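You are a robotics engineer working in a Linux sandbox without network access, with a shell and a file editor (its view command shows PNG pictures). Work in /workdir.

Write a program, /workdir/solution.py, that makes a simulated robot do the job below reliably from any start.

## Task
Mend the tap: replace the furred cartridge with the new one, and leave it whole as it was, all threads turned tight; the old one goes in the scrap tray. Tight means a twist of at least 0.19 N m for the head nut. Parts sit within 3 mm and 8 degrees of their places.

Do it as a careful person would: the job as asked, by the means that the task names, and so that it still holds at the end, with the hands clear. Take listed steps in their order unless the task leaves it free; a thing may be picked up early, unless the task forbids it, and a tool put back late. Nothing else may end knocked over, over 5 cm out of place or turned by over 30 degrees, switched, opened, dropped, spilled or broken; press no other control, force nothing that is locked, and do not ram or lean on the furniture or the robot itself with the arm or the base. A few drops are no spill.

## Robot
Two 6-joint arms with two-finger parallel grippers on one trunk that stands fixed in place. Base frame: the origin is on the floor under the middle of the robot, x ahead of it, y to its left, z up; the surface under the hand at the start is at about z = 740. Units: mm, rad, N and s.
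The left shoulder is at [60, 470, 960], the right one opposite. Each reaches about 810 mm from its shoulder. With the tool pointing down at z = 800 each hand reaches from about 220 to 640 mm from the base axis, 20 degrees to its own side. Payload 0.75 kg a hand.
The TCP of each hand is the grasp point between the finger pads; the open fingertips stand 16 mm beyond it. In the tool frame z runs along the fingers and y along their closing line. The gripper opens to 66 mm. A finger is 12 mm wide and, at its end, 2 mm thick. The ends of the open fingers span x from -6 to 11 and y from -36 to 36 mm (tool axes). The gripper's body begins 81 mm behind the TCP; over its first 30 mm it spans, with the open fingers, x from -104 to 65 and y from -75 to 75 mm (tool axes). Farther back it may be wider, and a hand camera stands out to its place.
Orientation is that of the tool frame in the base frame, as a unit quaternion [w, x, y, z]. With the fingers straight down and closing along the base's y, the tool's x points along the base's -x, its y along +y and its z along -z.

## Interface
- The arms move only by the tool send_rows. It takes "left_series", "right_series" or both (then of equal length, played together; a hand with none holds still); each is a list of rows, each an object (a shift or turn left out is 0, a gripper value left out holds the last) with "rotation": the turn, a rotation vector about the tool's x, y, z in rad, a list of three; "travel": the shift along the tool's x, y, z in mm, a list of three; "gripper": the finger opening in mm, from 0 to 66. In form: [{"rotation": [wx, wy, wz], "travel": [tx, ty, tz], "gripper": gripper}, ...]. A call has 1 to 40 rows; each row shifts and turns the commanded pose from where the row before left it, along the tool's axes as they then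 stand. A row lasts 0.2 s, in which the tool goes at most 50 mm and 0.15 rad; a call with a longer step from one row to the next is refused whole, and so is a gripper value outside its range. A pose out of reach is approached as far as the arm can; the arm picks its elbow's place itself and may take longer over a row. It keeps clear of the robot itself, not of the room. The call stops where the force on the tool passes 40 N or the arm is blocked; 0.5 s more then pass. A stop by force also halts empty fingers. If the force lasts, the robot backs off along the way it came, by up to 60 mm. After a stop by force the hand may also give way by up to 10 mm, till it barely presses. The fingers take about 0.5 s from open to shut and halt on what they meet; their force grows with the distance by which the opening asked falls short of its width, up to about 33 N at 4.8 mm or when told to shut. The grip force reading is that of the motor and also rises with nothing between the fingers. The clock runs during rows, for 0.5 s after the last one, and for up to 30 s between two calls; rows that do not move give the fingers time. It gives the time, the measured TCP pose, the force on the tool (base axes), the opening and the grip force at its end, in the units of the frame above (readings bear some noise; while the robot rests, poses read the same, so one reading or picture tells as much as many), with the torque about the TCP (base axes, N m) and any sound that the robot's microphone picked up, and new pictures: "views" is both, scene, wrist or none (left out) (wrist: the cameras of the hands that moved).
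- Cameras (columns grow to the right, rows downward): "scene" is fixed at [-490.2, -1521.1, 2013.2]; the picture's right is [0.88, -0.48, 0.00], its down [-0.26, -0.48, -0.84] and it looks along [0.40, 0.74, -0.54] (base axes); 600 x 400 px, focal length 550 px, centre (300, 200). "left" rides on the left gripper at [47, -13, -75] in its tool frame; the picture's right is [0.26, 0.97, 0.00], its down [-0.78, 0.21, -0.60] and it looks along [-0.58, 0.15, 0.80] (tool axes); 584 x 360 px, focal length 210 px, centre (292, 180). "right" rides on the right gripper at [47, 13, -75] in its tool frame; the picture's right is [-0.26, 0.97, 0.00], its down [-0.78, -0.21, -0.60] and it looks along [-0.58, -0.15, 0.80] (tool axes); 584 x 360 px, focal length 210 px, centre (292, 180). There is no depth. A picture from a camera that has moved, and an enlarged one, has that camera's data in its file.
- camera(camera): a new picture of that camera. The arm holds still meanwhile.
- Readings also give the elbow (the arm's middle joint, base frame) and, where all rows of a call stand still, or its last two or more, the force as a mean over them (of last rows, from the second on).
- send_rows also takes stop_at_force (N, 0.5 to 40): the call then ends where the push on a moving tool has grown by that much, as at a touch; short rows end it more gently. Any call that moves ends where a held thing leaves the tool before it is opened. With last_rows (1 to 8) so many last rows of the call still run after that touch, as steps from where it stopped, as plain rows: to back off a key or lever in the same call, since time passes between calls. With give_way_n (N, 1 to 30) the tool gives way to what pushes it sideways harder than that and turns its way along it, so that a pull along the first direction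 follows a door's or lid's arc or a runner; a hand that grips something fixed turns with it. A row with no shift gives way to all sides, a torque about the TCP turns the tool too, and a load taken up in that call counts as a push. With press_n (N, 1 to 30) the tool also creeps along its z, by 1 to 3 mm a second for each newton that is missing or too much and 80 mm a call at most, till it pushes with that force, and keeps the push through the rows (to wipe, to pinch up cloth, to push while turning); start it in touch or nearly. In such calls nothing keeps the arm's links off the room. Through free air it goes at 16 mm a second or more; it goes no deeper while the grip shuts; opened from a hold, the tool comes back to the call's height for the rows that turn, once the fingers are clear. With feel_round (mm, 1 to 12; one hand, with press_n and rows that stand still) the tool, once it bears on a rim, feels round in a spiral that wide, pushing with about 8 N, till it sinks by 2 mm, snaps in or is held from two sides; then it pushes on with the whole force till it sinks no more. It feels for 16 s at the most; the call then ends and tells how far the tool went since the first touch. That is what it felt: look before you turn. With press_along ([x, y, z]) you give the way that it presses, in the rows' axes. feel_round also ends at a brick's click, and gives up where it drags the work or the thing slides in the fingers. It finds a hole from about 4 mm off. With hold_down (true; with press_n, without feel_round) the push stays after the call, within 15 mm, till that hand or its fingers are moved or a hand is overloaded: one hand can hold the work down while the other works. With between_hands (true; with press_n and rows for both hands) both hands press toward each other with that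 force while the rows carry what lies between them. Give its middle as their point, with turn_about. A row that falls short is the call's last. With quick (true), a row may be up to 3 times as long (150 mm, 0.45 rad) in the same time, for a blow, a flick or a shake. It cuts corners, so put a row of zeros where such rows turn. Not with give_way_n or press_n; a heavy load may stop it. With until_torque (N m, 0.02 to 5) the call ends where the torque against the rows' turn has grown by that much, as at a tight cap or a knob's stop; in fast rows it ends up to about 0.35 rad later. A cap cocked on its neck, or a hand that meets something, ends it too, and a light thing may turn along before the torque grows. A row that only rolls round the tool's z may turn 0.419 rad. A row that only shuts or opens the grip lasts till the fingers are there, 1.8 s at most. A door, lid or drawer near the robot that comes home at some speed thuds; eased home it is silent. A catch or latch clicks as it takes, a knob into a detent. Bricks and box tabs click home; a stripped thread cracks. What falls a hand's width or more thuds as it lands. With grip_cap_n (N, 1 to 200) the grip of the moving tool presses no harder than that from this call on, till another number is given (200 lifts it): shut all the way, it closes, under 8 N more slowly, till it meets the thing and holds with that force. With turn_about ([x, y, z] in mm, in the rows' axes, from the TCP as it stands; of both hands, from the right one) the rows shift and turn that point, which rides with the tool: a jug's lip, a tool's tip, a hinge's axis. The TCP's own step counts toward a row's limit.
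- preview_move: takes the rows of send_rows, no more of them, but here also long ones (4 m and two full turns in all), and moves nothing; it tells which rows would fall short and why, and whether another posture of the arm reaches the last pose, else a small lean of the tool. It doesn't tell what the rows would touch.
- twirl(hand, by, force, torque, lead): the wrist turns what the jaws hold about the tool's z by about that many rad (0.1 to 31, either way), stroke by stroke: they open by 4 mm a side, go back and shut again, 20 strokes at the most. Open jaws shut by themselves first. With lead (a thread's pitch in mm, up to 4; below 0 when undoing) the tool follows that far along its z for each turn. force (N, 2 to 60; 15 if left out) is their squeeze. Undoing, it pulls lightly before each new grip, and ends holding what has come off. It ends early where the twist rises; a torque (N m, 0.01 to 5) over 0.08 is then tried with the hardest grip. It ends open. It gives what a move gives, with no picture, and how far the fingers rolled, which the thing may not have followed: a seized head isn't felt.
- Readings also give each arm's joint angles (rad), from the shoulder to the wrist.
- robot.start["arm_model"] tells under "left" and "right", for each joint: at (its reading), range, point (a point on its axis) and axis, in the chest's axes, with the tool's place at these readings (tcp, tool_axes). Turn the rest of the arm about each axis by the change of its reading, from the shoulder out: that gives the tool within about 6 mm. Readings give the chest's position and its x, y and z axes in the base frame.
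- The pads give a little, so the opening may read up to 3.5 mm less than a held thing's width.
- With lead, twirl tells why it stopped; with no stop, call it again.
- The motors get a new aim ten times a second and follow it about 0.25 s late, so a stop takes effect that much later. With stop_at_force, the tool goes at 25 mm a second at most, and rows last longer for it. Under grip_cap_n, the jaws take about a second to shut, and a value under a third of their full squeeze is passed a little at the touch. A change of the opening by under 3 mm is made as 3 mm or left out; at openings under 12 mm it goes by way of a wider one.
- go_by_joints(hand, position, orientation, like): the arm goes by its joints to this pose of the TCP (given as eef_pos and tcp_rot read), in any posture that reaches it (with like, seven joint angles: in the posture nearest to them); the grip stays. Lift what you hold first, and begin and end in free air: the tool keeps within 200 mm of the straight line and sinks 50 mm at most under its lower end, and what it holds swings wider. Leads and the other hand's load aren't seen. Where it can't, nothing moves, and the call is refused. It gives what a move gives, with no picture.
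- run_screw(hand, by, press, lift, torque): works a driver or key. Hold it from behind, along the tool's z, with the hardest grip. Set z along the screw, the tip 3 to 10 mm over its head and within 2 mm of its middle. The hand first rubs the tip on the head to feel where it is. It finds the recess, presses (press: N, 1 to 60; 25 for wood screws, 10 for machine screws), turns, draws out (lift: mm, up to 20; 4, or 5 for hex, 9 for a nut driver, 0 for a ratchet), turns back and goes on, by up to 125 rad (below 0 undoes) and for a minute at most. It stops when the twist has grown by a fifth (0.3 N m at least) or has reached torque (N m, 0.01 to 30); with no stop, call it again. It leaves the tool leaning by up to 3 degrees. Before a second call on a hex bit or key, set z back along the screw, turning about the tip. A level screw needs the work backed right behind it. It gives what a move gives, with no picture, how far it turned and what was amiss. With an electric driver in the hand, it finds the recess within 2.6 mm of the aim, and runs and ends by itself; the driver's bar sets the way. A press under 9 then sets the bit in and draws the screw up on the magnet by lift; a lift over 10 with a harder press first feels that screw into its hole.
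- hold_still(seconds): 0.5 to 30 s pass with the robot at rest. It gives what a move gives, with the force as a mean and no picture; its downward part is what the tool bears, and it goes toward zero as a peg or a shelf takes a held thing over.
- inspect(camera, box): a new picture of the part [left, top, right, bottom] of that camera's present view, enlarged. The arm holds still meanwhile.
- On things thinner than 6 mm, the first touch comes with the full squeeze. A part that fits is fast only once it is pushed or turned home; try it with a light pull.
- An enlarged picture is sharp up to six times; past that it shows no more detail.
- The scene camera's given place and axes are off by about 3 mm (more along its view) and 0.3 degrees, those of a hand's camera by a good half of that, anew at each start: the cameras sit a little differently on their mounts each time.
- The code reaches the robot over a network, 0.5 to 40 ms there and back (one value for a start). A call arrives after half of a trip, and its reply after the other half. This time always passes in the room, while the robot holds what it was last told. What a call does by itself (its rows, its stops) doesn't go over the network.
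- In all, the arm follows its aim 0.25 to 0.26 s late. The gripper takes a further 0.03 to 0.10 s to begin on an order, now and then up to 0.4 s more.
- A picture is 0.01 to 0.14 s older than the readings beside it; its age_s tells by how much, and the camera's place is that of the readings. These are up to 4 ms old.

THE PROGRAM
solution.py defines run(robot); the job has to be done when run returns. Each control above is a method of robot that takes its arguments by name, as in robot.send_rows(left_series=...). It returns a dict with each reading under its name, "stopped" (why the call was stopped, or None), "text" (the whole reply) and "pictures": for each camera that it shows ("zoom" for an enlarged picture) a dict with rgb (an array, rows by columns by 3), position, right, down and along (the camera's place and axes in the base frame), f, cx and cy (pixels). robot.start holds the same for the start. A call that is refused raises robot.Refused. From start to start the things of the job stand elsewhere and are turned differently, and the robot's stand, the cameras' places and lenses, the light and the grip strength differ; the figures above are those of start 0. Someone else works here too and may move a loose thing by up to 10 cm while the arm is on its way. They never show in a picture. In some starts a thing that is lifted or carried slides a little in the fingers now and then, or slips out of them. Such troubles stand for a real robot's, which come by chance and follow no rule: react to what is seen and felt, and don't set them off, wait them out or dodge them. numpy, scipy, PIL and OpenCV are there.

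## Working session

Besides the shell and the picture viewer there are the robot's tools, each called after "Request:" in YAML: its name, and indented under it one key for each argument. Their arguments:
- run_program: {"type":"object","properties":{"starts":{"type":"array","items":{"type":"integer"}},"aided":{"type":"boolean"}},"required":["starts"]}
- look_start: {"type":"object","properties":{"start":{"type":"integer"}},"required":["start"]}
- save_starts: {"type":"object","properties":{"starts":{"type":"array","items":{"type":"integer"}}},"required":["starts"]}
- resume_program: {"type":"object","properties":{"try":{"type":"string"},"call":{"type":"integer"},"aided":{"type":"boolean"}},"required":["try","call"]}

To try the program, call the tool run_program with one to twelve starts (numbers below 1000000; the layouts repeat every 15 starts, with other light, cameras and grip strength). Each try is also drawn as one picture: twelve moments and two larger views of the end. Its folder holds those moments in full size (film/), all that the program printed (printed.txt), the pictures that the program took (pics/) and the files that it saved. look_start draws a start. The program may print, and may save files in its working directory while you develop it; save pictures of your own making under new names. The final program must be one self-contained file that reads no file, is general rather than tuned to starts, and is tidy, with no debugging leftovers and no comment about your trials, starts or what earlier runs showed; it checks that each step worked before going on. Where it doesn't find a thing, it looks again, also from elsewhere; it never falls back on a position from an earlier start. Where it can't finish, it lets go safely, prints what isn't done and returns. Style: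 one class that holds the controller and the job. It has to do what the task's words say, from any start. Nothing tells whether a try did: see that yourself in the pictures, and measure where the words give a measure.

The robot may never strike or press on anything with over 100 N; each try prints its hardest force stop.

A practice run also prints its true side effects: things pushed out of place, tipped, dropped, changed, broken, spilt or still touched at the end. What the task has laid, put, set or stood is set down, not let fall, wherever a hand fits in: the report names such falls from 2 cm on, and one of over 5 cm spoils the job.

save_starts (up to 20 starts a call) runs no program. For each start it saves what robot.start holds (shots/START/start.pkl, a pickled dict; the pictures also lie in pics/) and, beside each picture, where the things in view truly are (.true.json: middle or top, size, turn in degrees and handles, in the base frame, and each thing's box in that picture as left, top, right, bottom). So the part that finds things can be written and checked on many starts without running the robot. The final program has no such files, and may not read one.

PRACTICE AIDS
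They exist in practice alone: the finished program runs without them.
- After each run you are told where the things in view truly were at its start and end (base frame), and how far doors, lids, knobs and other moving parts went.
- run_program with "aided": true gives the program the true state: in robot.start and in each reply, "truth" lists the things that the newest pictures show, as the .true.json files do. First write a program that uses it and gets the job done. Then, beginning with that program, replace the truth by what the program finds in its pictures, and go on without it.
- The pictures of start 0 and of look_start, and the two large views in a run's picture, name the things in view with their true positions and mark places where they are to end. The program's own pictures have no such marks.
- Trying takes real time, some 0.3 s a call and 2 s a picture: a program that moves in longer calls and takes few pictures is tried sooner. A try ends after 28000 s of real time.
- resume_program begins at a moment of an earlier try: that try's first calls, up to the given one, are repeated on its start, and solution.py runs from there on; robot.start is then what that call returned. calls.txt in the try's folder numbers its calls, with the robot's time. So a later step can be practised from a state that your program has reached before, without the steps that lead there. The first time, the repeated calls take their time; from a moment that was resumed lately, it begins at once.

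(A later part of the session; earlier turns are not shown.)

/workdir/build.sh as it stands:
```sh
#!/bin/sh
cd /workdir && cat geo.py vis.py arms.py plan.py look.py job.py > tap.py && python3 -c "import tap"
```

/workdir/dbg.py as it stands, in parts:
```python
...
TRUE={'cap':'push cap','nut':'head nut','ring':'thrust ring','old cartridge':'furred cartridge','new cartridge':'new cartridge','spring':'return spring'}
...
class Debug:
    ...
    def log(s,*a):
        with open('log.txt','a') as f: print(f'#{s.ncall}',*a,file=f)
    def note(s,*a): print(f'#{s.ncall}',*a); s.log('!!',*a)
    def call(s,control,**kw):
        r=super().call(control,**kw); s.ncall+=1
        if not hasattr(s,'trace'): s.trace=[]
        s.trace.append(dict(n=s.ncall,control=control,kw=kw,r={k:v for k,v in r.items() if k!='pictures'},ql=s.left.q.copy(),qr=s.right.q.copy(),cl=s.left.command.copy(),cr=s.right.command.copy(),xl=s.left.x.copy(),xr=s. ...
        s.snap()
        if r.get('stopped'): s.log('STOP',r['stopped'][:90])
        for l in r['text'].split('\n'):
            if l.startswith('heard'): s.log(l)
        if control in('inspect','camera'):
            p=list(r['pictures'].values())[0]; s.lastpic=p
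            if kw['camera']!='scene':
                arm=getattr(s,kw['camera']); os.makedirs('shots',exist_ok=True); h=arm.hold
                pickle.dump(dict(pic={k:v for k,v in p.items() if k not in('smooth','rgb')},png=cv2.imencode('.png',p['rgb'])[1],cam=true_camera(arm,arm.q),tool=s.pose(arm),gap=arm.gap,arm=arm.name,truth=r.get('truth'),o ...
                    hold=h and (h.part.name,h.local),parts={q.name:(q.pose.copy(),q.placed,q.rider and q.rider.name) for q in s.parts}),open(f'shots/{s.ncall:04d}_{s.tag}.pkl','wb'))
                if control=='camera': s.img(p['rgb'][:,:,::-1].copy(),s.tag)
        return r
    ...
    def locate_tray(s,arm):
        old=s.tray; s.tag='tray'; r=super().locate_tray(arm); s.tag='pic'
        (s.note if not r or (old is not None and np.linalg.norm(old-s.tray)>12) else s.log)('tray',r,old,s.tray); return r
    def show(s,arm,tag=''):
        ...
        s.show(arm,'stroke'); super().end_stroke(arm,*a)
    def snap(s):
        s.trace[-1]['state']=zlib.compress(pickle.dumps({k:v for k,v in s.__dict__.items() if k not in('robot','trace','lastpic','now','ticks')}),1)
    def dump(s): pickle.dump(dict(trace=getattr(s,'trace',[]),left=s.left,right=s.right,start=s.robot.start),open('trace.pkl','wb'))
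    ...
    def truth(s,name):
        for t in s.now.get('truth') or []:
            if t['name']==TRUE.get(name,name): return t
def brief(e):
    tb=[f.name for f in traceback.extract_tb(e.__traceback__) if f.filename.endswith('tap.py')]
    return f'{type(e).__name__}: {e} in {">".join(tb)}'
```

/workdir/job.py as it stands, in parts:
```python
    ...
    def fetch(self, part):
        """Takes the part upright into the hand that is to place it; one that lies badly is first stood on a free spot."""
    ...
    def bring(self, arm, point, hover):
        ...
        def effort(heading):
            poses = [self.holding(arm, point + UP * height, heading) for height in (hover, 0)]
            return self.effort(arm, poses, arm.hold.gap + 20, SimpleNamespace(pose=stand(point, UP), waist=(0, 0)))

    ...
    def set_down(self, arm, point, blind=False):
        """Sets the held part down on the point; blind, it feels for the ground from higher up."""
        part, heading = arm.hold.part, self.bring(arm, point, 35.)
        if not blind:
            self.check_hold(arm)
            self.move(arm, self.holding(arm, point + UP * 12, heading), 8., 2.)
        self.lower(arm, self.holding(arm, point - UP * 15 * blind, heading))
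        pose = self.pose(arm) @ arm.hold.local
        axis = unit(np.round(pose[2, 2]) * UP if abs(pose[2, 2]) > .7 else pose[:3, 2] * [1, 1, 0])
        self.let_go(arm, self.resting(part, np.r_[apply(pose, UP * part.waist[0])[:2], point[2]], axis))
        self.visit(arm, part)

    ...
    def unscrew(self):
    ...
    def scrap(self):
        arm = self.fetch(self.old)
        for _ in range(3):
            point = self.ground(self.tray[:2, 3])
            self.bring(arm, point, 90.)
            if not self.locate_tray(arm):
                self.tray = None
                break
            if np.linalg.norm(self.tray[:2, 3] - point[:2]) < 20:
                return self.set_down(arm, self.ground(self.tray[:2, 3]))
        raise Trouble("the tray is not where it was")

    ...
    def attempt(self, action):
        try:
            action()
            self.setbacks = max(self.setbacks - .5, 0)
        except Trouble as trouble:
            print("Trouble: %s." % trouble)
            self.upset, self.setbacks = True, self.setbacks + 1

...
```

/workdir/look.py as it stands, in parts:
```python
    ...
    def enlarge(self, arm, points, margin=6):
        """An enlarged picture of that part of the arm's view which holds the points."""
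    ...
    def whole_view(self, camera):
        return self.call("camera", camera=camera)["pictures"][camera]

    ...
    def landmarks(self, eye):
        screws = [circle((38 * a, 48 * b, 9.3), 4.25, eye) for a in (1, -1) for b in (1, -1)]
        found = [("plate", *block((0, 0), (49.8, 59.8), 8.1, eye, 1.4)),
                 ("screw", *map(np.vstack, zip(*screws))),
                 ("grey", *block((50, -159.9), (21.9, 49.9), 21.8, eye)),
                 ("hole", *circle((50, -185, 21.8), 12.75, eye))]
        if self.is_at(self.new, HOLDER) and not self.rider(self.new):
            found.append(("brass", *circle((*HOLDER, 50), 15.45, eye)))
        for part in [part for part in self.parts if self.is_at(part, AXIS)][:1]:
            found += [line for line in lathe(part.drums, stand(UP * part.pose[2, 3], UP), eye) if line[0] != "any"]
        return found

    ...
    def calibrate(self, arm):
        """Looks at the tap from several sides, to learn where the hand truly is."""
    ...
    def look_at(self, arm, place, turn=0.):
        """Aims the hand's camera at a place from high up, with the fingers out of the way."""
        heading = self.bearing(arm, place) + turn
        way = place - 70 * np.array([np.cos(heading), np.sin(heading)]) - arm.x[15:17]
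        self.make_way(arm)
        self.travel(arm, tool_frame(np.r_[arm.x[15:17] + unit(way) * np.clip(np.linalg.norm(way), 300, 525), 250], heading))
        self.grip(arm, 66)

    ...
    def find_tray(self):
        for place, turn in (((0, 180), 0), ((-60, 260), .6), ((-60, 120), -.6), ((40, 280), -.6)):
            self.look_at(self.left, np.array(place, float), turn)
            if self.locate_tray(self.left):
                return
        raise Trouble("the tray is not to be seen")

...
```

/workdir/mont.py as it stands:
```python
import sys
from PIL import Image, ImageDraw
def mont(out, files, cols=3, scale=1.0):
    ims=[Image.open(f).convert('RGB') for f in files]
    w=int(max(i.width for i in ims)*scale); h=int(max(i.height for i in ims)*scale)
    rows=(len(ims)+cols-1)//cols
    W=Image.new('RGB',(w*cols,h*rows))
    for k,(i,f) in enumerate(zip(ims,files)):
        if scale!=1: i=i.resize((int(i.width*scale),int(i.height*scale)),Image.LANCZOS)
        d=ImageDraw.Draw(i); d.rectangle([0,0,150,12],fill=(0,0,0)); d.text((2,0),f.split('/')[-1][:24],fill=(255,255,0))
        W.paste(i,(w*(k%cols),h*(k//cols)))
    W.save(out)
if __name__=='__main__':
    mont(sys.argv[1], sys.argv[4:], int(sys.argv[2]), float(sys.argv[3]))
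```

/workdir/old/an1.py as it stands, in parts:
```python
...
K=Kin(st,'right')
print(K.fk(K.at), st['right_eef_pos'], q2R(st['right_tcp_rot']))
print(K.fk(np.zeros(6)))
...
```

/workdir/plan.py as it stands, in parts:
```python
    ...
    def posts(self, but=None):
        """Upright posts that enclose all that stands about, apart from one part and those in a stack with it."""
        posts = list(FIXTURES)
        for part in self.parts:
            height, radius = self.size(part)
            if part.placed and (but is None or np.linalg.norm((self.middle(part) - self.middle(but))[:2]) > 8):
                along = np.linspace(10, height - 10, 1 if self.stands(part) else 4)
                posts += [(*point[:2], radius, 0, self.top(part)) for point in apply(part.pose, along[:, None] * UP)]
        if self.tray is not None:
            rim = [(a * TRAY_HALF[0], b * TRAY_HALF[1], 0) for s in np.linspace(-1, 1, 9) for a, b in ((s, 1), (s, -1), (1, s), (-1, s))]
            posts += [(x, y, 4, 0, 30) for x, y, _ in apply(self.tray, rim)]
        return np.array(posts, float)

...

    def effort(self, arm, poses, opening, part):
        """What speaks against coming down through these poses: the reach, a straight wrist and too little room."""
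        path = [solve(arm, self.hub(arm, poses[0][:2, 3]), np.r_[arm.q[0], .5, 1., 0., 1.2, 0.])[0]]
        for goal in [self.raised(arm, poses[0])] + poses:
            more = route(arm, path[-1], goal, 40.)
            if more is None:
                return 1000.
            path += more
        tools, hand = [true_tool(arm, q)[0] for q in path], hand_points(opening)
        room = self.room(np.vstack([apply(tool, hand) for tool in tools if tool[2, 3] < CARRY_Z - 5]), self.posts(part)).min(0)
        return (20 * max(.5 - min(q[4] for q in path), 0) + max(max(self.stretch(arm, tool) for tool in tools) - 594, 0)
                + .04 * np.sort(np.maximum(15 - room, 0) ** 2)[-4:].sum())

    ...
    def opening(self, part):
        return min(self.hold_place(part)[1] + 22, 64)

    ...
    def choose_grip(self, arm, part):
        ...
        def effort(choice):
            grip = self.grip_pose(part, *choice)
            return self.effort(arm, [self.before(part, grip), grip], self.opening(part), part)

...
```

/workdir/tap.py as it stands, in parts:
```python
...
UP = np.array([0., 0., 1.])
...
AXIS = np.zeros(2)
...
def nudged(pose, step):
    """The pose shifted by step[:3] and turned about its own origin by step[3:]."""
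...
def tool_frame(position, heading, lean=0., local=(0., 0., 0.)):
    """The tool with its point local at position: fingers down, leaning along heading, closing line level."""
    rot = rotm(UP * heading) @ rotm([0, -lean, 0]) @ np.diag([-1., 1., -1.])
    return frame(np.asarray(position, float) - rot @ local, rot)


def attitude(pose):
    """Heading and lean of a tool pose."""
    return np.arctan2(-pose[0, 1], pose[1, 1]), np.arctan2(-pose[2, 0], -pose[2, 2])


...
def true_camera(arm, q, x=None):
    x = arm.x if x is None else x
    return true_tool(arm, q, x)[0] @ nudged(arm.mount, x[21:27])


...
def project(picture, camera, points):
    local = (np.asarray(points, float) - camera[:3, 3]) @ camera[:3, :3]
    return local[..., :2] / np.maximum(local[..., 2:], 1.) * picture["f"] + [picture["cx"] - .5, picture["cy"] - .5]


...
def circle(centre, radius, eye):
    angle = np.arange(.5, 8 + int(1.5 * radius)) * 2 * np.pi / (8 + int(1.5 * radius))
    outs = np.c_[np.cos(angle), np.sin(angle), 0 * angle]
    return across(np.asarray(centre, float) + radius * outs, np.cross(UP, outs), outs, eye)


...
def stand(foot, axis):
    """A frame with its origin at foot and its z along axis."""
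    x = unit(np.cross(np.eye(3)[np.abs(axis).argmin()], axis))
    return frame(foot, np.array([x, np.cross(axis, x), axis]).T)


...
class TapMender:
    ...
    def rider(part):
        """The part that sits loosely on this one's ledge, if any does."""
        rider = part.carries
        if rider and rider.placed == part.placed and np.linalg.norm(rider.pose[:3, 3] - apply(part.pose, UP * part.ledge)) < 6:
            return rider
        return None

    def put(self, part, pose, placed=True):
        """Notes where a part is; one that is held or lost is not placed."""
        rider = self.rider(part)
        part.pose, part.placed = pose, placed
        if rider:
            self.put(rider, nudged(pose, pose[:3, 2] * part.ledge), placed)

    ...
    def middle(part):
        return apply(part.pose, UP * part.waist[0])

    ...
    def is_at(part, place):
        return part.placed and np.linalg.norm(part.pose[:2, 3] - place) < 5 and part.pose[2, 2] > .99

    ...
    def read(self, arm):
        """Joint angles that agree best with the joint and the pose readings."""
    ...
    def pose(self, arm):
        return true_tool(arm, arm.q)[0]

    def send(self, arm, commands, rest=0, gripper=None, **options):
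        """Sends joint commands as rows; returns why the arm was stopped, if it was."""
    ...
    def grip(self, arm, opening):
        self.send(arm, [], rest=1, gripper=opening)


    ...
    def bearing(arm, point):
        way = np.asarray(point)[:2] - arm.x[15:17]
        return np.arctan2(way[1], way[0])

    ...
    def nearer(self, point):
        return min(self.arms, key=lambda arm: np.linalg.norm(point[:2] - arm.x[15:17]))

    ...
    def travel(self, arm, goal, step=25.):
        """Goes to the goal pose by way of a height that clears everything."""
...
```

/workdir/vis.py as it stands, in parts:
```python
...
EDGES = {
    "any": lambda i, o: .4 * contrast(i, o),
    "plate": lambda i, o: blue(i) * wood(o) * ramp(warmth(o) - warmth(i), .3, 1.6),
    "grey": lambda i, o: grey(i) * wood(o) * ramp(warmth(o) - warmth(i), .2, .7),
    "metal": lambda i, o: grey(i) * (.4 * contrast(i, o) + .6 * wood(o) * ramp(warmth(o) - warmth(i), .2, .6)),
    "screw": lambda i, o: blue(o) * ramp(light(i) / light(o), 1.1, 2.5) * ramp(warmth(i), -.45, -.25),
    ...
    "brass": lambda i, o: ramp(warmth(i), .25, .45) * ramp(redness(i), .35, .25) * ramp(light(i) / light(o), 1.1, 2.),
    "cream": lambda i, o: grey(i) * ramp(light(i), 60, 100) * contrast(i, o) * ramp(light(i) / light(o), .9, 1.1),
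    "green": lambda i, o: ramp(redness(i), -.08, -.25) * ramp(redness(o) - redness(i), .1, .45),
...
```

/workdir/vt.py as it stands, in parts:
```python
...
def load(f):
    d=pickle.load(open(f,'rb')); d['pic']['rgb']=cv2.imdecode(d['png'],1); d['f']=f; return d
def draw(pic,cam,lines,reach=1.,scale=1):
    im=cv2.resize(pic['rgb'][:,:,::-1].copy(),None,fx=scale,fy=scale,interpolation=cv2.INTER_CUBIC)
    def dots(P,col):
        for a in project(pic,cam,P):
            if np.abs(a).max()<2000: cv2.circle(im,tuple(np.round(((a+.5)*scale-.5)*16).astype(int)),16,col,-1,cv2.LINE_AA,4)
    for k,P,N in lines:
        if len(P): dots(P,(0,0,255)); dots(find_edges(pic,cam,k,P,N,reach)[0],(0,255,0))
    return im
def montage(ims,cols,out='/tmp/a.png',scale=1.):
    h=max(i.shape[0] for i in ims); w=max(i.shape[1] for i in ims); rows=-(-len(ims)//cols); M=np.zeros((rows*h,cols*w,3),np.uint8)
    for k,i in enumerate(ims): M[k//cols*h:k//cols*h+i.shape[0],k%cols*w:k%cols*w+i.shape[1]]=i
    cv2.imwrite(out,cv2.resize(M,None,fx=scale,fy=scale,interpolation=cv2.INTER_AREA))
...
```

```bash
cd /workdir && python3 - <<'E'
p=open('plan.py').read()
p=p.replace('''"""Upright posts that enclose all that stands about, apart from one part and those in a stack with it."""''','''"""Upright posts that enclose all that stands about, but for the parts at one place."""''')
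p=p.replace("np.linalg.norm((self.middle(part) - self.middle(but))[:2]) > 8","np.linalg.norm((self.middle(part) - but)[:2]) > 8")
p=p.replace("def effort(self, arm, poses, opening, part):","def effort(self, arm, poses, opening, point):")
p=p.replace('"""What speaks against coming down through these poses: the reach','"""What speaks against coming down through these poses to work at the point: the reach')
p=p.replace("self.posts(part)).min(0)","self.posts(point)).min(0)")
p=p.replace("self.opening(part), part)","self.opening(part), point)")
open('plan.py','w').write(p)
j=open('job.py').read()
j=j.replace("SimpleNamespace(pose=stand(point, UP), waist=(0, 0)))","point)")
open('job.py','w').write(j)
d=open('dbg.py').read()
d=d.replace("q.rider and q.rider.name) for q in s.parts})","s.rider(q) and s.rider(q).name) for q in s.parts})")
d=d.replace("not in('robot','trace','lastpic','now','ticks')","not in('robot','trace','lastpic','now','ticks','views')")
d=d.replace("(s.note if not r or (old is not None and np.linalg.norm(old-s.tray)>12) else s.log)('tray',r,old,s.tray); return r",
"""t=s.truth('scrap tray'); e=(s.tray[:2,3]-(np.array(t['centre'])-s.origin)[:2]) if t and r else np.zeros(2)
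        (s.note if not r or np.linalg.norm(e)>14 else s.log)('tray',r,s.tray is not None and s.tray[:2,3],'err',e,t and r and (np.degrees(np.arctan2(s.tray[1,0],s.tray[0,0]))-t['yaw']+90)%180-90); return r""")
d=d.replace("    def snap(s):","""    def attempt(s,action):
        name=getattr(action,'func',action).__name__+' '+' '.join(a.name for a in getattr(action,'args',[]))
        s.log(f"==== {name} t={s.now['time']:.0f}")
        def go():
            try: action()
            except Trouble as e:
                s.log(brief(e)); print(f'#{s.ncall}',name,'|',brief(e).split(' in ')[-1]); raise
        super().attempt(go)
    def snap(s):""")
open('dbg.py','w').write(d)
E
cat > sol_dbg.py <<'E'
import sys,os; sys.path.insert(0,'/workdir')
from dbg import *
class J(Debug,TapMender): pass
def run(robot):
    s=J(robot)
    t=s.truth('cap'); s.origin=t and np.array(t['centre'])*[1,1,0]+[0,0,740]
    try: s.run(); print('calls',s.ncall)
    except Exception as e:
        s.note(brief(e)); s.log(traceback.format_exc())
    finally: s.dump()
E
cp sol_dbg.py solution.py; ./build.sh; python3 -c "import solution"
```

```text
(no output)
```

Request:
run_program:
  starts: [13,9]
  aided: true

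```text
start 13: the program ran to its end; ended at 611 s after 523 calls; force stops 0; side effects: none; picture: runs/025_start13/film.png
truly, at the start (base frame, mm): new cartridge middle [496.0, -175.0, 789.0], turned -90.0 degrees; head nut middle [446.0, -40.0, 871.0], turned -90.0 degrees; push cap middle [446.0, -40.0, 904.0], turned -90.0 degrees; scrap top [424.0, 118.0, 744.0], turned -88.0 degrees; scrap tray middle [424.0, 118.0, 755.0], turned -88.0 degrees; blue connector middle [448.0, -424.0, 748.0], turned -90.0 degrees; leaflet middle [668.0, 39.0, 873.0], turned -89.0 degrees; blue tube middle [320.0, -460.0, 743.0]; blue connector middle [448.0, -496.0, 748.0], turned -90.0 degrees
truly, at the end (base frame, mm): head nut middle [446.0, -40.0, 871.0], turned -62.0 degrees; push cap middle [446.0, -40.0, 904.0], turned -94.0 degrees; furred cartridge middle [423.0, 116.0, 789.0], turned -106.0 degrees; scrap top [424.0, 118.0, 744.0], turned -88.0 degrees; blue tube middle [320.0, -460.0, 743.0]; blue connector middle [448.0, -424.0, 748.0], turned -90.0 degrees; blue connector middle [448.0, -496.0, 748.0], turned -90.0 degrees; scrap tray middle [424.0, 118.0, 755.0], turned -88.0 degrees; pink connector middle [448.0, -554.0, 748.0], turned -90.0 degrees
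#278 held_old ok step=[ 5.  -0.3  5.9] [-0.5 -2.8  0.1] share=0.73 good=79 at [-24.6 154.   32.1] gap=7.8
#292 at_old ok step=[-2.2  4.3 -0.3] [0.3 0.4 0. ] share=0.56 good=83 at [-25.6 155.8   3.7] gap=31.0
The tap is mended.
calls 523

start 9: the program ran to its end; ended at 626 s after 493 calls; force stops 0; side effects: none; picture: runs/025_start9/film.png
truly, at the start (base frame, mm): new cartridge middle [446.0, -75.0, 789.0], turned -90.0 degrees; head nut middle [396.0, 60.0, 871.0], turned -90.0 degrees; push cap middle [396.0, 60.0, 904.0], turned -90.0 degrees; scrap top [312.0, 262.0, 744.0], turned -90.0 degrees; scrap tray middle [312.0, 262.0, 755.0], turned -90.0 degrees; leaflet middle [617.0, 57.0, 873.0], turned -90.0 degrees; blue connector middle [398.0, -324.0, 748.0], turned -90.0 degrees
truly, at the end (base frame, mm): return spring middle [396.0, 60.0, 896.0], turned -67.0 degrees; head nut middle [396.0, 60.0, 871.0], turned -67.0 degrees; push cap middle [396.0, 60.0, 904.0], turned -87.0 degrees; furred cartridge middle [308.0, 263.0, 789.0], turned -79.0 degrees; scrap top [312.0, 262.0, 744.0], turned -90.0 degrees; blue tube middle [270.0, -360.0, 743.0]; scrap tray middle [312.0, 262.0, 755.0], turned -90.0 degrees; blue connector middle [398.0, -324.0, 748.0], turned -90.0 degrees; blue connector middle [398.0, -396.0, 748.0], turned -90.0 degrees; pink connector middle [398.0, -454.0, 748.0], turned -90.0 degrees
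#149 held_nut ok step=[ 1.4 -0.3  4.4] [ 0.  -6.8 -0. ] share=0.43 good=76 at [ -70.5 -210.4   31.8] gap=41.3
#285 sight r at [  3.  -0. 206.] ok=False good=18 sup=1 shift=[-0.   0.1  0.1] rot=[-0. -0.  0.]
The tap is mended.
calls 493
```

```bash
cd /workdir && grep -h "tray" runs/025_*/log.txt | cut -c1-120; ls runs/025_start9/dbg | sed -n '26,40p' | tr '\n' ' '; python3 mont.py /tmp/a.png 3 .75 runs/025_start9/dbg/0285* $(ls runs/025_start9/dbg/*at_old* | head -3) $(ls runs/025_start13/dbg/*at_new* | head -1)  $(ls runs/025_start13/dbg/*tray* | tail -1); cp tap.py solution.py
```

```text
#15 ==== find_tray  t=26
#18 tray True [-22.5 160. ] err [-0.5  2. ] -2.0
#276 tray True [-25. 155.] err [-3. -3.] -2.0
#15 ==== find_tray  t=26
#18 tray True [-85.  202.5] err [-1.   0.5] 0.0
#253 tray True [-85.  202.5] err [-1.   0.5] 0.0
0167_sight.jpg 0168_at_rin.jpg 0193_sight.jpg 0194_held_old.jpg 0198_sight.jpg 0199_held_new.jpg 0200_held_rin.jpg 0238_sight.jpg 0239_at_rin.jpg 0245_sight.jpg 0246_at_old.jpg 0253_tray.jpg 0255_held_old.jpg 0267_at_old.jpg 0273_sight.jpg 
```

View /tmp/a.png

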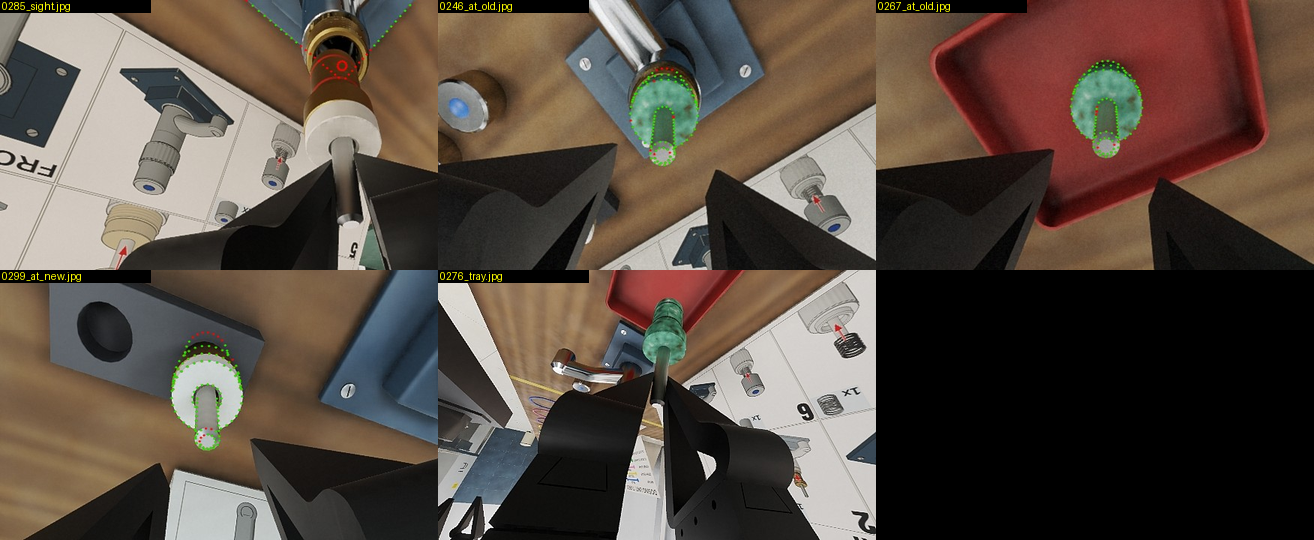

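Request:
run_program:
  starts: [31,35]

```text
start 31: the program ran to its end; ended at 653 s after 527 calls; force stops 0; side effects: none; picture: runs/026_start31/film.png
truly, at the start (base frame, mm): new cartridge middle [496.0, -175.0, 789.0], turned -90.0 degrees; head nut middle [446.0, -40.0, 871.0], turned -90.0 degrees; push cap middle [446.0, -40.0, 904.0], turned -90.0 degrees; scrap top [401.0, 134.0, 744.0], turned -57.0 degrees; scrap tray middle [401.0, 134.0, 755.0], turned -57.0 degrees; leaflet middle [690.0, -10.0, 873.0], turned -84.0 degrees
truly, at the end (base frame, mm): head nut middle [446.0, -40.0, 871.0], turned -3.0 degrees; push cap middle [446.0, -40.0, 904.0], turned -96.0 degrees; furred cartridge middle [399.0, 134.0, 789.0], turned -110.0 degrees; scrap top [401.0, 134.0, 744.0], turned -57.0 degrees; blue tube middle [320.0, -460.0, 743.0]; blue connector middle [448.0, -424.0, 748.0], turned -90.0 degrees; scrap tray middle [401.0, 134.0, 755.0], turned -57.0 degrees; blue connector middle [448.0, -496.0, 748.0], turned -90.0 degrees; pink connector middle [448.0, -554.0, 748.0], turned -90.0 degrees
Trouble: the nut is not seen in the fingers.
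The tap is mended.

start 35: the program ran to its end; ended at 596 s after 466 calls; force stops 0; side effects: none; picture: runs/026_start35/film.png
truly, at the start (base frame, mm): new cartridge middle [446.0, -175.0, 789.0], turned -90.0 degrees; head nut middle [396.0, -40.0, 871.0], turned -90.0 degrees; push cap middle [396.0, -40.0, 904.0], turned -90.0 degrees; scrap top [377.0, 161.0, 744.0], turned -114.0 degrees; scrap tray middle [377.0, 161.0, 755.0], turned -114.0 degrees
truly, at the end (base frame, mm): return spring middle [396.0, -41.0, 896.0], turned -41.0 degrees; head nut middle [396.0, -40.0, 871.0], turned -39.0 degrees; push cap middle [396.0, -40.0, 904.0], turned 52.0 degrees; furred cartridge middle [375.0, 161.0, 789.0], turned -93.0 degrees; scrap top [377.0, 161.0, 744.0], turned -114.0 degrees; blue tube middle [270.0, -460.0, 743.0]; blue connector middle [398.0, -424.0, 748.0], turned -90.0 degrees; scrap tray middle [377.0, 161.0, 755.0], turned -114.0 degrees; blue connector middle [398.0, -496.0, 748.0], turned -90.0 degrees; pink connector middle [398.0, -554.0, 748.0], turned -90.0 degrees
The tap is mended.
```

```bash
cd /workdir && cat > /tmp/a.py <<'E'
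exec(open('/workdir/vt.py').read())
ims=[]
for r in sorted(glob.glob('runs/024_*'))[1:8]+glob.glob('runs/025_*'):
  for f in sorted(glob.glob(r+'/shots/*sight*')):
    d=load(f)
    if d['hold'] and d['hold'][0]=='new cartridge':
        pic,cam=d['pic'],d['cam']; eye=cam[:3,3]
        L=[('brass',*circle((0,0,120),r_,eye)) for r_ in (13,17.5)]
        c=project(pic,cam,[0,0,120]); s=pic['f']/np.linalg.norm(eye-[0,0,120]); 
        im=draw(pic,cam,L,1.,2); w=int(60*s); x,y=(c*2).astype(int)
        ims.append(cv2.resize(cv2.getRectSubPix(im,(2*w,2*w),(float(x),float(y))),(330,330)))
montage(ims[:8],4)
E
python3 /tmp/a.py
```

```text
(no output)
```

View /tmp/a.png

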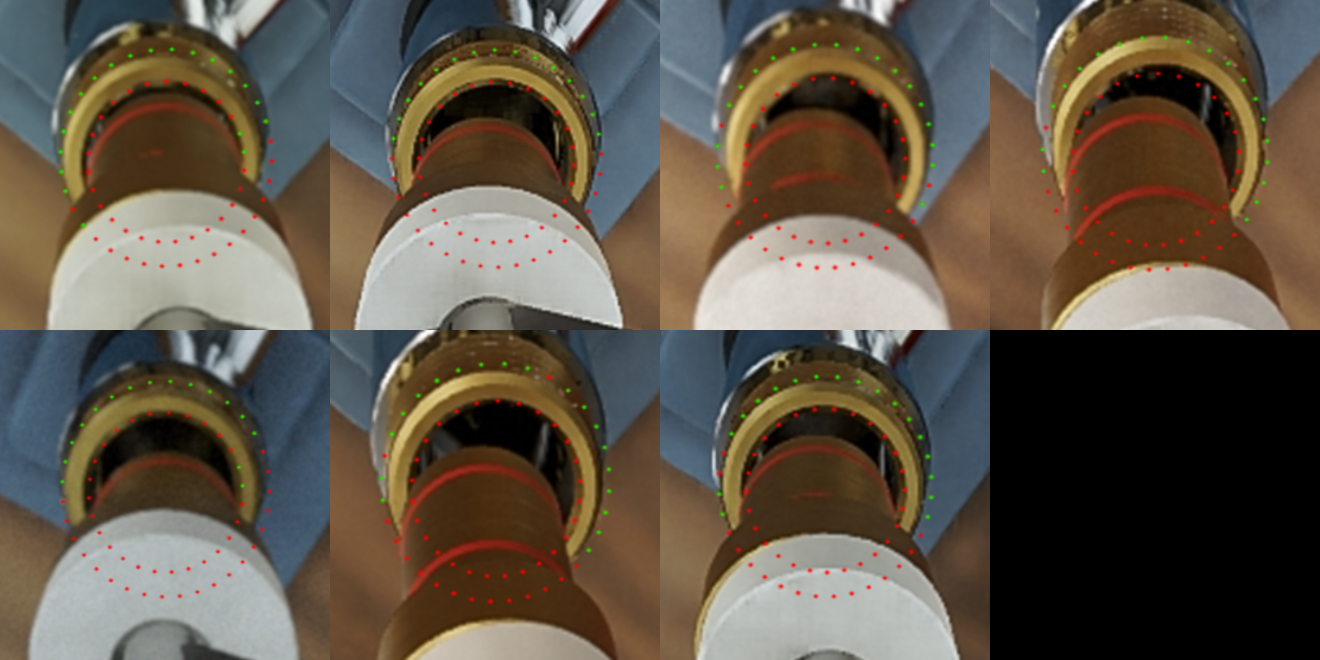

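```bash
cd /workdir && ls runs/026_start31/pics | grep png | tr '\n' ' ' | cut -c1-1500; grep -n "inspect" runs/026_start31/calls.txt | sed -n '18,34p' | cut -c1-110
```

```text
000_left.png 000_right.png 000_scene.png 004_zoom.png 006_zoom.png 009_zoom.png 012_zoom.png 014_zoom.png 017_zoom.png 019_zoom.png 023_left.png 027_zoom.png 029_zoom.png 032_zoom.png 035_zoom.png 037_zoom.png 040_zoom.png 042_zoom.png 046_zoom.png 047_zoom.png 060_zoom.png 078_zoom.png 084_zoom.png 085_zoom.png 173_zoom.png 174_zoom.png 188_zoom.png 205_zoom.png 211_zoom.png 212_zoom.png 232_zoom.png 233_zoom.png 238_zoom.png 239_zoom.png 240_zoom.png 267_zoom.png 268_zoom.png 275_zoom.png 276_zoom.png 287_left.png 289_zoom.png 302_zoom.png 308_zoom.png 309_zoom.png 321_zoom.png 322_zoom.png 344_zoom.png 345_zoom.png 351_zoom.png 360_zoom.png 361_zoom.png 362_zoom.png 390_zoom.png 393_zoom.png 420_zoom.png 421_zoom.png 457_zoom.png 458_zoom.png 461_zoom.png 462_zoom.png 530_zoom.png 531_zoom.png 537_zoom.png 549_zoom.png 550_zoom.png 574_zoom.png 575_zoom.png 
63:63 90.8 s inspect
68:68 98.4 s inspect
69:69 98.8 s inspect
145:145 201.8 s inspect
146:146 202.4 s inspect
158:158 223.0 s inspect
174:174 238.1 s inspect
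179:179 247.1 s inspect
180:180 247.7 s inspect
199:199 264.1 s inspect
200:200 264.6 s inspect
204:204 272.8 s inspect
205:205 273.6 s inspect
206:206 273.9 s inspect
232:232 293.6 s inspect
233:233 294.2 s inspect
239:239 308.4 s inspect
```

```bash
cd /workdir && cd runs/026_start31/pics && python3 ../../../mont.py /tmp/a.png 3 .75 351_zoom.png 360_zoom.png 361_zoom.png 362_zoom.png 390_zoom.png 420_zoom.png; cat 361_zoom.json | cut -c1-400
```

```text
{"position": [398.3, -75.3, 1014.1], "right": [-0.4716, 0.8801, 0.0556], "down": [0.6382, 0.2972, 0.7102], "along": [0.6085, 0.3704, -0.7019], "f": 311.8, "cx": 309.9, "cy": 203.8, "age_s": 0.079}
```

View /tmp/a.png

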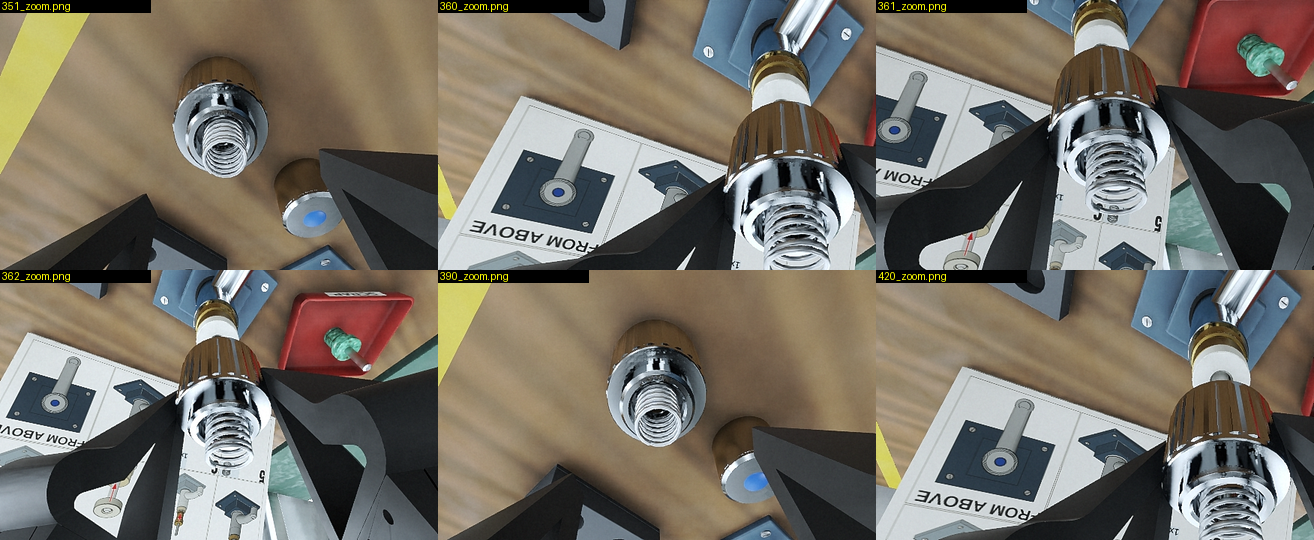

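```bash
cd /workdir && python3 - <<'E'
v=open('vis.py').read()
v=v.replace('''    "cream":''','''    "bore": lambda i, o: EDGES["brass"](o, i),
    "cream":''')
open('vis.py','w').write(v)
l=open('look.py').read()
l=l.replace('''        for part in [part for part in self.parts if self.is_at(part, AXIS)][:1]:
''','''        if not any(map(self.on_tap, self.parts)):
            found.append(("bore", *circle(UP * 122, 12.7, eye)))
        for part in [part for part in self.parts if self.is_at(part, AXIS)][:1]:
''')
l=l.replace('''heading))
        self.grip(arm, 66)
''','''heading))
        if arm.hold is None:
            self.grip(arm, 66)
''')
open('look.py','w').write(l)
j=open('job.py').read()
j=j.replace('''                self.tray = None
                break
''','''                self.find_tray()
''')
j=j.replace("if np.linalg.norm(self.tray[:2, 3] - point[:2]) < 20:","elif np.linalg.norm(self.tray[:2, 3] - point[:2]) < 20:")
open('job.py','w').write(j)
E
./build.sh
cat > sol_stage.py <<'E'
import sys,os; sys.path.insert(0,'/workdir')
from dbg import *
class J(Debug,TapMender):
    def drop(s,arm,xy,z):
        p=s.pose(arm); h,l=attitude(p); s.travel(arm,tool_frame(np.r_[xy,z],s.bearing(arm,xy),l))
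        part=arm.hold.part; arm.hold=None; s.put(part,nudged(part.pose,[500,len(part.name)*30,0])); s.grip(arm,66); s.send(arm,[],rest=8)
def run(robot):
    s=J(robot); rng=np.random.default_rng(int(abs(robot.start['right_eef_pos'][0])*10))
    t=s.truth('cap'); s.origin=t and np.array(t['centre'])*[1,1,0]+[0,0,740]
    try:
        s.calibrate(s.left); s.find_tray(); s.calibrate(s.right)
        spot=lambda side=-1: np.array([rng.uniform(-90,20),side*rng.uniform(55,200)])
        z=lambda: rng.choice([230,230,200])
        s.fetch(s.cap); s.drop(s.right,spot(),z())
        s.unscrew(); s.fetch(s.nut); s.drop(s.right,spot(),z())
        s.fetch(s.ring); s.drop(s.right,spot(),z())
        s.fetch(s.old); s.drop(s.left,spot(1),z())
        s.fetch(s.new); s.drop(s.right,spot(),z())
        for q in s.parts: q.placed=False
        seen={}
        for place,turn in (((-60,-150),0),((-60,-150),.9),((-60,-150),-.9),((-60,0),0),((20,-250),0),((-60,150),0),((-60,150),-.9),((-60,150),.9)):
            place=np.array(place,float); arm=s.nearer(place); s.look_at(arm,place,turn); s.tag='survey'; s.whole_view(arm.name); T=s.now['truth']; cam=true_camera(arm,arm.q)
            for q in s.parts:
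                t=[t for t in T if t['name']==TRUE[q.name]]
                if t:
                    c=np.array(t[0]['centre'])-s.origin; seen[q.name]=(c,t[0]['tilt'],t[0]['yaw'])
                    if np.linalg.norm(c[:2]-place)<130 and turn<=0:
                        s.tag='cand_'+q.name[:3]; s.enlarge(arm,c+np.array([(x,y,z) for x in(-60,60) for y in(-60,60) for z in(-10,30)]))
        print(seen)
    except Exception as e:
        s.note(brief(e)); s.log(traceback.format_exc())
    finally: s.dump()
E
cp sol_stage.py solution.py
```

```text
(no output)
```

Request:
run_program:
  starts: [0,1,2,4,7]
  aided: true

```text
start 0: the program ran to its end; ended at 121 s after 82 calls; force stops 1, the hardest at 48 N; side effects: none; picture: runs/027_start0/film.png
truly, at the start (base frame, mm): new cartridge middle [446.0, -225.0, 789.0], turned -90.0 degrees; head nut middle [396.0, -90.0, 871.0], turned -90.0 degrees; push cap middle [396.0, -90.0, 904.0], turned -90.0 degrees; scrap top [393.0, 121.0, 744.0], turned -94.0 degrees; scrap tray middle [393.0, 121.0, 755.0], turned -94.0 degrees; leaflet middle [591.0, -19.0, 873.0], turned -88.0 degrees
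truly, at the end (base frame, mm): new cartridge middle [446.0, -225.0, 789.0], turned -90.0 degrees; return spring middle [396.0, -90.0, 896.0], turned -37.0 degrees; head nut middle [396.0, -90.0, 872.0], turned -37.0 degrees; push cap middle [380.0, -219.0, 758.0], turned -101.0 degrees; furred cartridge middle [396.0, -90.0, 871.0], turned -90.0 degrees; scrap top [393.0, 121.0, 744.0], turned -94.0 degrees; leaflet middle [591.0, -19.0, 873.0], turned -88.0 degrees; scrap tray middle [393.0, 121.0, 755.0], turned -94.0 degrees; blue connector middle [398.0, -474.0, 748.0], turned -90.0 degrees
#38 at_cap ok step=[ 4.7 -4.6 -0.1] [-0.9 -0.3 -0. ] share=0.71 good=81 at [  4.8  -4.9 144.9] gap=59.1
#50 at_nut ok step=[ 4.9 -2.9  0.3] [ 0.3 -0.4  0. ] share=0.44 good=94 at [  5.1  -2.8 110.3] gap=61.9
#82 at_nut FAIL step=[ 3.2 -4.3 -0.1] [ 0.4 -0.3  0. ] share=0.12 good=62 at [  3.3  -4.2 117.4] gap=64.0
#82 Trouble: the nut is not where it was in fetch>take>visit>locate

start 1: the program ran to its end; ended at 343 s after 262 calls; force stops 0; side effects: tp old was dropped, not set down; tp nut was dropped, not set down; tp new was dropped, not set down; tp cap was dropped, not set down; picture: runs/027_start1/film.png
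truly, at the start (base frame, mm): new cartridge middle [496.0, -175.0, 789.0], turned -90.0 degrees; head nut middle [446.0, -40.0, 871.0], turned -90.0 degrees; push cap middle [446.0, -40.0, 904.0], turned -90.0 degrees; scrap top [401.0, 134.0, 744.0], turned -57.0 degrees; scrap tray middle [401.0, 134.0, 755.0], turned -57.0 degrees; leaflet middle [690.0, -10.0, 873.0], turned -84.0 degrees; blue connector middle [448.0, -424.0, 748.0], turned -90.0 degrees; blue tube middle [320.0, -460.0, 743.0]
truly, at the end (base frame, mm): new cartridge middle [424.0, -120.0, 757.0], turned -87.0 degrees; thrust ring middle [376.0, -173.0, 744.0], turned 171.0 degrees; return spring middle [382.0, -119.0, 788.0], turned -34.0 degrees; head nut middle [379.0, -121.0, 761.0], turned -19.0 degrees; push cap middle [444.0, -208.0, 758.0], turned -103.0 degrees; furred cartridge middle [418.0, 56.0, 784.0], turned -92.0 degrees; scrap top [399.0, 138.0, 744.0], turned -58.0 degrees; scrap tray middle [399.0, 138.0, 755.0], turned -58.0 degrees; blue tube middle [320.0, -460.0, 743.0]; blue connector middle [448.0, -496.0, 748.0], turned -90.0 degrees; leaflet middle [690.0, -10.0, 873.0], turned -84.0 degrees; pink connector middle [448.0, -554.0, 748.0], turned -90.0 degrees
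{'cap': (array([  -2., -168.,   18.]), 0, -103.0), 'nut': (array([-67., -81.,  21.]), 0, -19.0), 'spring': (array([-64., -79.,  48.]), 50, -34.0), 'ring': (array([ -70., -133.,    4.]), 180, 171.0), 'new cartridge': (array([-22., -80.,  17.]), 84, -87.0), 'old cartridge': (array([-28.,  96.,  44.]), 33, -92.0)}

start 2: the program ran to its end; ended at 354 s after 250 calls; force stops 0; side effects: tp old was dropped, not set down; tp new was dropped, not set down; tp cap was dropped, not set down; tp nut was dropped, not set down; picture: runs/027_start2/film.png
truly, at the start (base frame, mm): new cartridge middle [446.0, -125.0, 789.0], turned -90.0 degrees; head nut middle [396.0, 10.0, 871.0], turned -90.0 degrees; push cap middle [396.0, 10.0, 904.0], turned -90.0 degrees; scrap top [358.0, 209.0, 744.0], turned -87.0 degrees; scrap tray middle [358.0, 209.0, 755.0], turned -87.0 degrees; leaflet middle [624.0, 89.0, 873.0], turned -86.0 degrees; blue connector middle [398.0, -374.0, 748.0], turned -90.0 degrees; blue tube middle [270.0, -410.0, 743.0]
truly, at the end (base frame, mm): new cartridge middle [455.0, -60.0, 757.0], turned -7.0 degrees; thrust ring middle [402.0, -168.0, 745.0], turned -101.0 degrees; return spring middle [441.0, 99.0, 749.0], turned 141.0 degrees; head nut middle [500.0, -58.0, 761.0], turned -133.0 degrees; push cap middle [382.0, -129.0, 758.0], turned -98.0 degrees; furred cartridge middle [368.0, 101.0, 785.0], turned -85.0 degrees; scrap top [358.0, 209.0, 744.0], turned -87.0 degrees; scrap tray middle [358.0, 209.0, 755.0], turned -87.0 degrees; blue tube middle [270.0, -410.0, 743.0]; blue connector middle [398.0, -374.0, 748.0], turned -90.0 degrees; blue connector middle [398.0, -446.0, 748.0], turned -90.0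 degrees; pink connector middle [398.0, -504.0, 748.0], turned -90.0 degrees; leaflet middle [625.0, 89.0, 873.0], turned -86.0 degrees
{'cap': (array([ -14., -139.,   18.]), 0, -98.0), 'nut': (array([104., -68.,  21.]), 0, -133.0), 'ring': (array([   6., -178.,    5.]), 0, -101.0), 'old cartridge': (array([-28.,  91.,  45.]), 0, -85.0), 'new cartridge': (array([ 59., -70.,  17.]), 84, -7.0), 'spring': (array([45., 89.,  9.]), 90, 141.0)}

start 4: the program ran to its end; ended at 339 s after 245 calls; force stops 0; side effects: tp old was dropped, not set down; picture: runs/027_start4/film.png
truly, at the start (base frame, mm): new cartridge middle [446.0, -175.0, 789.0], turned -90.0 degrees; head nut middle [396.0, -40.0, 871.0], turned -90.0 degrees; push cap middle [396.0, -40.0, 904.0], turned -90.0 degrees; scrap top [414.0, 162.0, 744.0], turned -109.0 degrees; leaflet middle [619.0, -127.0, 873.0], turned -88.0 degrees; blue connector middle [398.0, -424.0, 748.0], turned -90.0 degrees; scrap tray middle [414.0, 162.0, 755.0], turned -109.0 degrees; blue tube middle [270.0, -460.0, 743.0]; blue connector middle [398.0, -496.0, 748.0], turned -90.0 degrees
truly, at the end (base frame, mm): new cartridge middle [269.0, -88.0, 757.0], turned 84.0 degrees; thrust ring middle [329.0, -203.0, 745.0], turned -106.0 degrees; return spring middle [376.0, -112.0, 749.0], turned 89.0 degrees; head nut middle [380.0, -145.0, 761.0], turned -39.0 degrees; push cap middle [316.0, -406.0, 762.0], turned -163.0 degrees; furred cartridge middle [313.0, 112.0, 785.0], turned -88.0 degrees; scrap top [414.0, 162.0, 744.0], turned -109.0 degrees; scrap tray middle [414.0, 162.0, 755.0], turned -109.0 degrees; blue tube middle [270.0, -461.0, 743.0]; blue connector middle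 [398.0, -424.0, 749.0], turned -88.0 degrees; blue connector middle [398.0, -496.0, 748.0], turned -90.0 degrees; pink connector middle [398.0, -554.0, 748.0], turned -90.0 degrees
{'cap': (array([ -80., -366.,   22.]), 10, -163.0), 'nut': (array([ -16., -105.,   21.]), 0, -39.0), 'spring': (array([-20., -72.,   9.]), 90, 89.0), 'ring': (array([ -67., -163.,    5.]), 0, -106.0), 'old cartridge': (array([-83., 152.,  45.]), 0, -88.0), 'new cartridge': (array([-127.,  -48.,   17.]), 84, 84.0)}

start 7: the program ran to its end; ended at 347 s after 251 calls; force stops 0; side effects: tp spring on the floor; tp nut is still touched; tp old was dropped, not set down; tp new was dropped, not set down; tp nut was dropped, not set down; tp cap was dropped, not set down; picture: runs/027_start7/film.png
truly, at the start (base frame, mm): new cartridge middle [496.0, -225.0, 789.0], turned -90.0 degrees; head nut middle [446.0, -90.0, 871.0], turned -90.0 degrees; push cap middle [446.0, -90.0, 904.0], turned -90.0 degrees; scrap top [445.0, 129.0, 744.0], turned -94.0 degrees; scrap tray middle [445.0, 129.0, 755.0], turned -94.0 degrees; blue connector middle [448.0, -474.0, 748.0], turned -90.0 degrees; blue tube middle [320.0, -510.0, 743.0]; blue connector middle [448.0, -546.0, 748.0], turned -90.0 degrees; pink connector middle [448.0, -604.0, 748.0], turned -90.0 degrees
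truly, at the end (base frame, mm): new cartridge middle [376.0, -195.0, 785.0], turned -50.0 degrees; thrust ring middle [432.0, -216.0, 745.0], turned -100.0 degrees; head nut middle [195.0, -199.0, 761.0], turned -127.0 degrees; push cap middle [358.0, -290.0, 758.0], turned -104.0 degrees; furred cartridge middle [373.0, -5.0, 785.0], turned -91.0 degrees; scrap top [445.0, 129.0, 744.0], turned -94.0 degrees; scrap tray middle [445.0, 129.0, 755.0], turned -94.0 degrees; blue tube middle [320.0, -510.0, 743.0]; blue connector middle [448.0, -474.0, 748.0], turned -90.0 degrees; blue connector middle [448.0, -546.0, 748.0], turned -90.0 degrees; leaflet middle [716.0, -59.0, 873.0], turned -85.0 degrees; pink connector middle [448.0, -604.0, 748.0], turned -90.0 degrees
{'cap': (array([ -88., -200.,   18.]), 0, -104.0), 'nut': (array([-251., -109.,   21.]), 179, -127.0), 'ring': (array([ -14., -126.,    5.]), 0, -100.0), 'new cartridge': (array([ -70., -105.,   45.]), 0, -50.0), 'old cartridge': (array([-73.,  85.,  45.]), 0, -91.0)}
```

```bash
cd /workdir && cut -c1-170 runs/027_start0/log.txt | head -34; python3 mont.py /tmp/a.png 3 .75 $(ls runs/027_start0/dbg/*sight* | sed -n '8,15p') runs/027_start0/dbg/0038*
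```

```text
#3 sight l at [-59.  96. 238.] ok=True good=141 sup=44 shift=[ 1.5 14.9  2.5] rot=[-1.3  2.   0.6]
#5 sight l at [-58.  96. 259.] ok=True good=91 sup=58 shift=[-0.4 -0.5 -0.2] rot=[-0.  -0.   0.1]
#7 sight l at [-60.  97. 249.] ok=True good=185 sup=93 shift=[-0.8 -0.6  0.2] rot=[-0.  0.  0.]
#9 sight l at [-60.  96. 253.] ok=True good=131 sup=58 shift=[ 0.   0.1 -0. ] rot=[ 0.  -0.  -0.1]
#11 sight l at [-90. 150. 230.] ok=True good=165 sup=41 shift=[-0.4  1.1 -0.2] rot=[-0.   0.2 -0. ]
#13 sight l at [-59.  95. 239.] ok=True good=156 sup=71 shift=[0.3 0.  0.1] rot=[-0.  -0.1  0. ]
#15 sight l at [-15.  23. 224.] ok=True good=118 sup=77 shift=[ 0.1 -0.2 -0.8] rot=[-0. -0. -0.]
#18 tray True [ -2.5 210. ] err [ 0.5 -1. ] 4.0
#21 sight r at [-33. -36. 235.] ok=True good=41 sup=44 shift=[ 4.6 14.3 -2.6] rot=[-0.9 -3.7  4.4]
#23 sight r at [-34. -38. 255.] ok=True good=46 sup=52 shift=[-1.8  0.8 -0.4] rot=[-0.  -0.   0.2]
#25 sight r at [-33. -38. 247.] ok=True good=29 sup=33 shift=[ 0.2 -0.3  0.5] rot=[-0.1 -0.1  0.1]
#27 sight r at [-32. -36. 254.] ok=True good=54 sup=48 shift=[-0.6 -0.5 -0.8] rot=[-0.1  0.1  0.2]
#29 sight r at [-72. -84. 232.] ok=True good=37 sup=29 shift=[-4.3  1.6 -0.8] rot=[-1.  -0.9 -0. ]
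#31 sight r at [-31. -37. 239.] ok=True good=41 sup=38 shift=[ 4.5 -2.5  2.3] rot=[-0.5 -1.   0.2]
#33 sight r at [-17. -18. 229.] ok=True good=41 sup=35 shift=[ 0.3 -0.1  0.1] rot=[ 0. -0.  0.]
#37 sight r at [  1.   3. 214.] ok=True good=29 sup=35 shift=[-0.6  0.6 -0.9] rot=[-0.   0.2 -0.1]
#38 !! at_cap ok step=[ 4.7 -4.6 -0.1] [-0.9 -0.3 -0. ] share=0.71 good=81 at [  4.8  -4.9 144.9] gap=59.1
#41 heard: pop
#41 t=71 close cap r p=[  6.4  -1.7 168.3] Fz=3.1 Tz=-0.03 gap=37.0 q=[0.82, 0.61, 1.17, 0.08, 1.39, 0.1]
#44 heard: thud
#49 sight r at [  0.  -0. 205.] ok=True good=33 sup=31 shift=[-0.1  0.4 -0.3] rot=[ 0.  0. -0.]
#50 !! at_nut ok step=[ 4.9 -2.9  0.3] [ 0.3 -0.4  0. ] share=0.44 good=94 at [  5.1  -2.8 110.3] gap=61.9
#60 STOP stopped in row 5 (right hand): the force on the tool passed its limit at 48 N (the reading
#74 lower 2(1,2|6) 1(1,2|6) -2(-1,1|6) -3(-1,2|7) -5(-2,3|8) -8(-3,3|6) -> -7.8
#74 t=110 stroke r p=[-32.1   6.5 126.6] Fz=6.3 Tz=0.04 gap=0.0 q=[0.86, 0.63, 1.29, 0.13, 1.32, 1.08]
#81 sight r at [  3.  -1. 209.] ok=True good=33 sup=29 shift=[-0.  -0.1 -0.3] rot=[-0.1  0.   0. ]
#82 !! at_nut FAIL step=[ 3.2 -4.3 -0.1] [ 0.4 -0.3  0. ] share=0.12 good=62 at [  3.3  -4.2 117.4] gap=64.0
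#82 !! Trouble: the nut is not where it was in fetch>take>visit>locate
#82 Traceback (most recent call last):
  File "solution.py", line 15, in run
    s.unscrew(); s.fetch(s.nut); s.drop(s.right,spot(),z())
                 ~~~~~~~^^^^^^^
  File "/workdir/tap.py", line 1041, in fetch
    self.take(arm, part)
```

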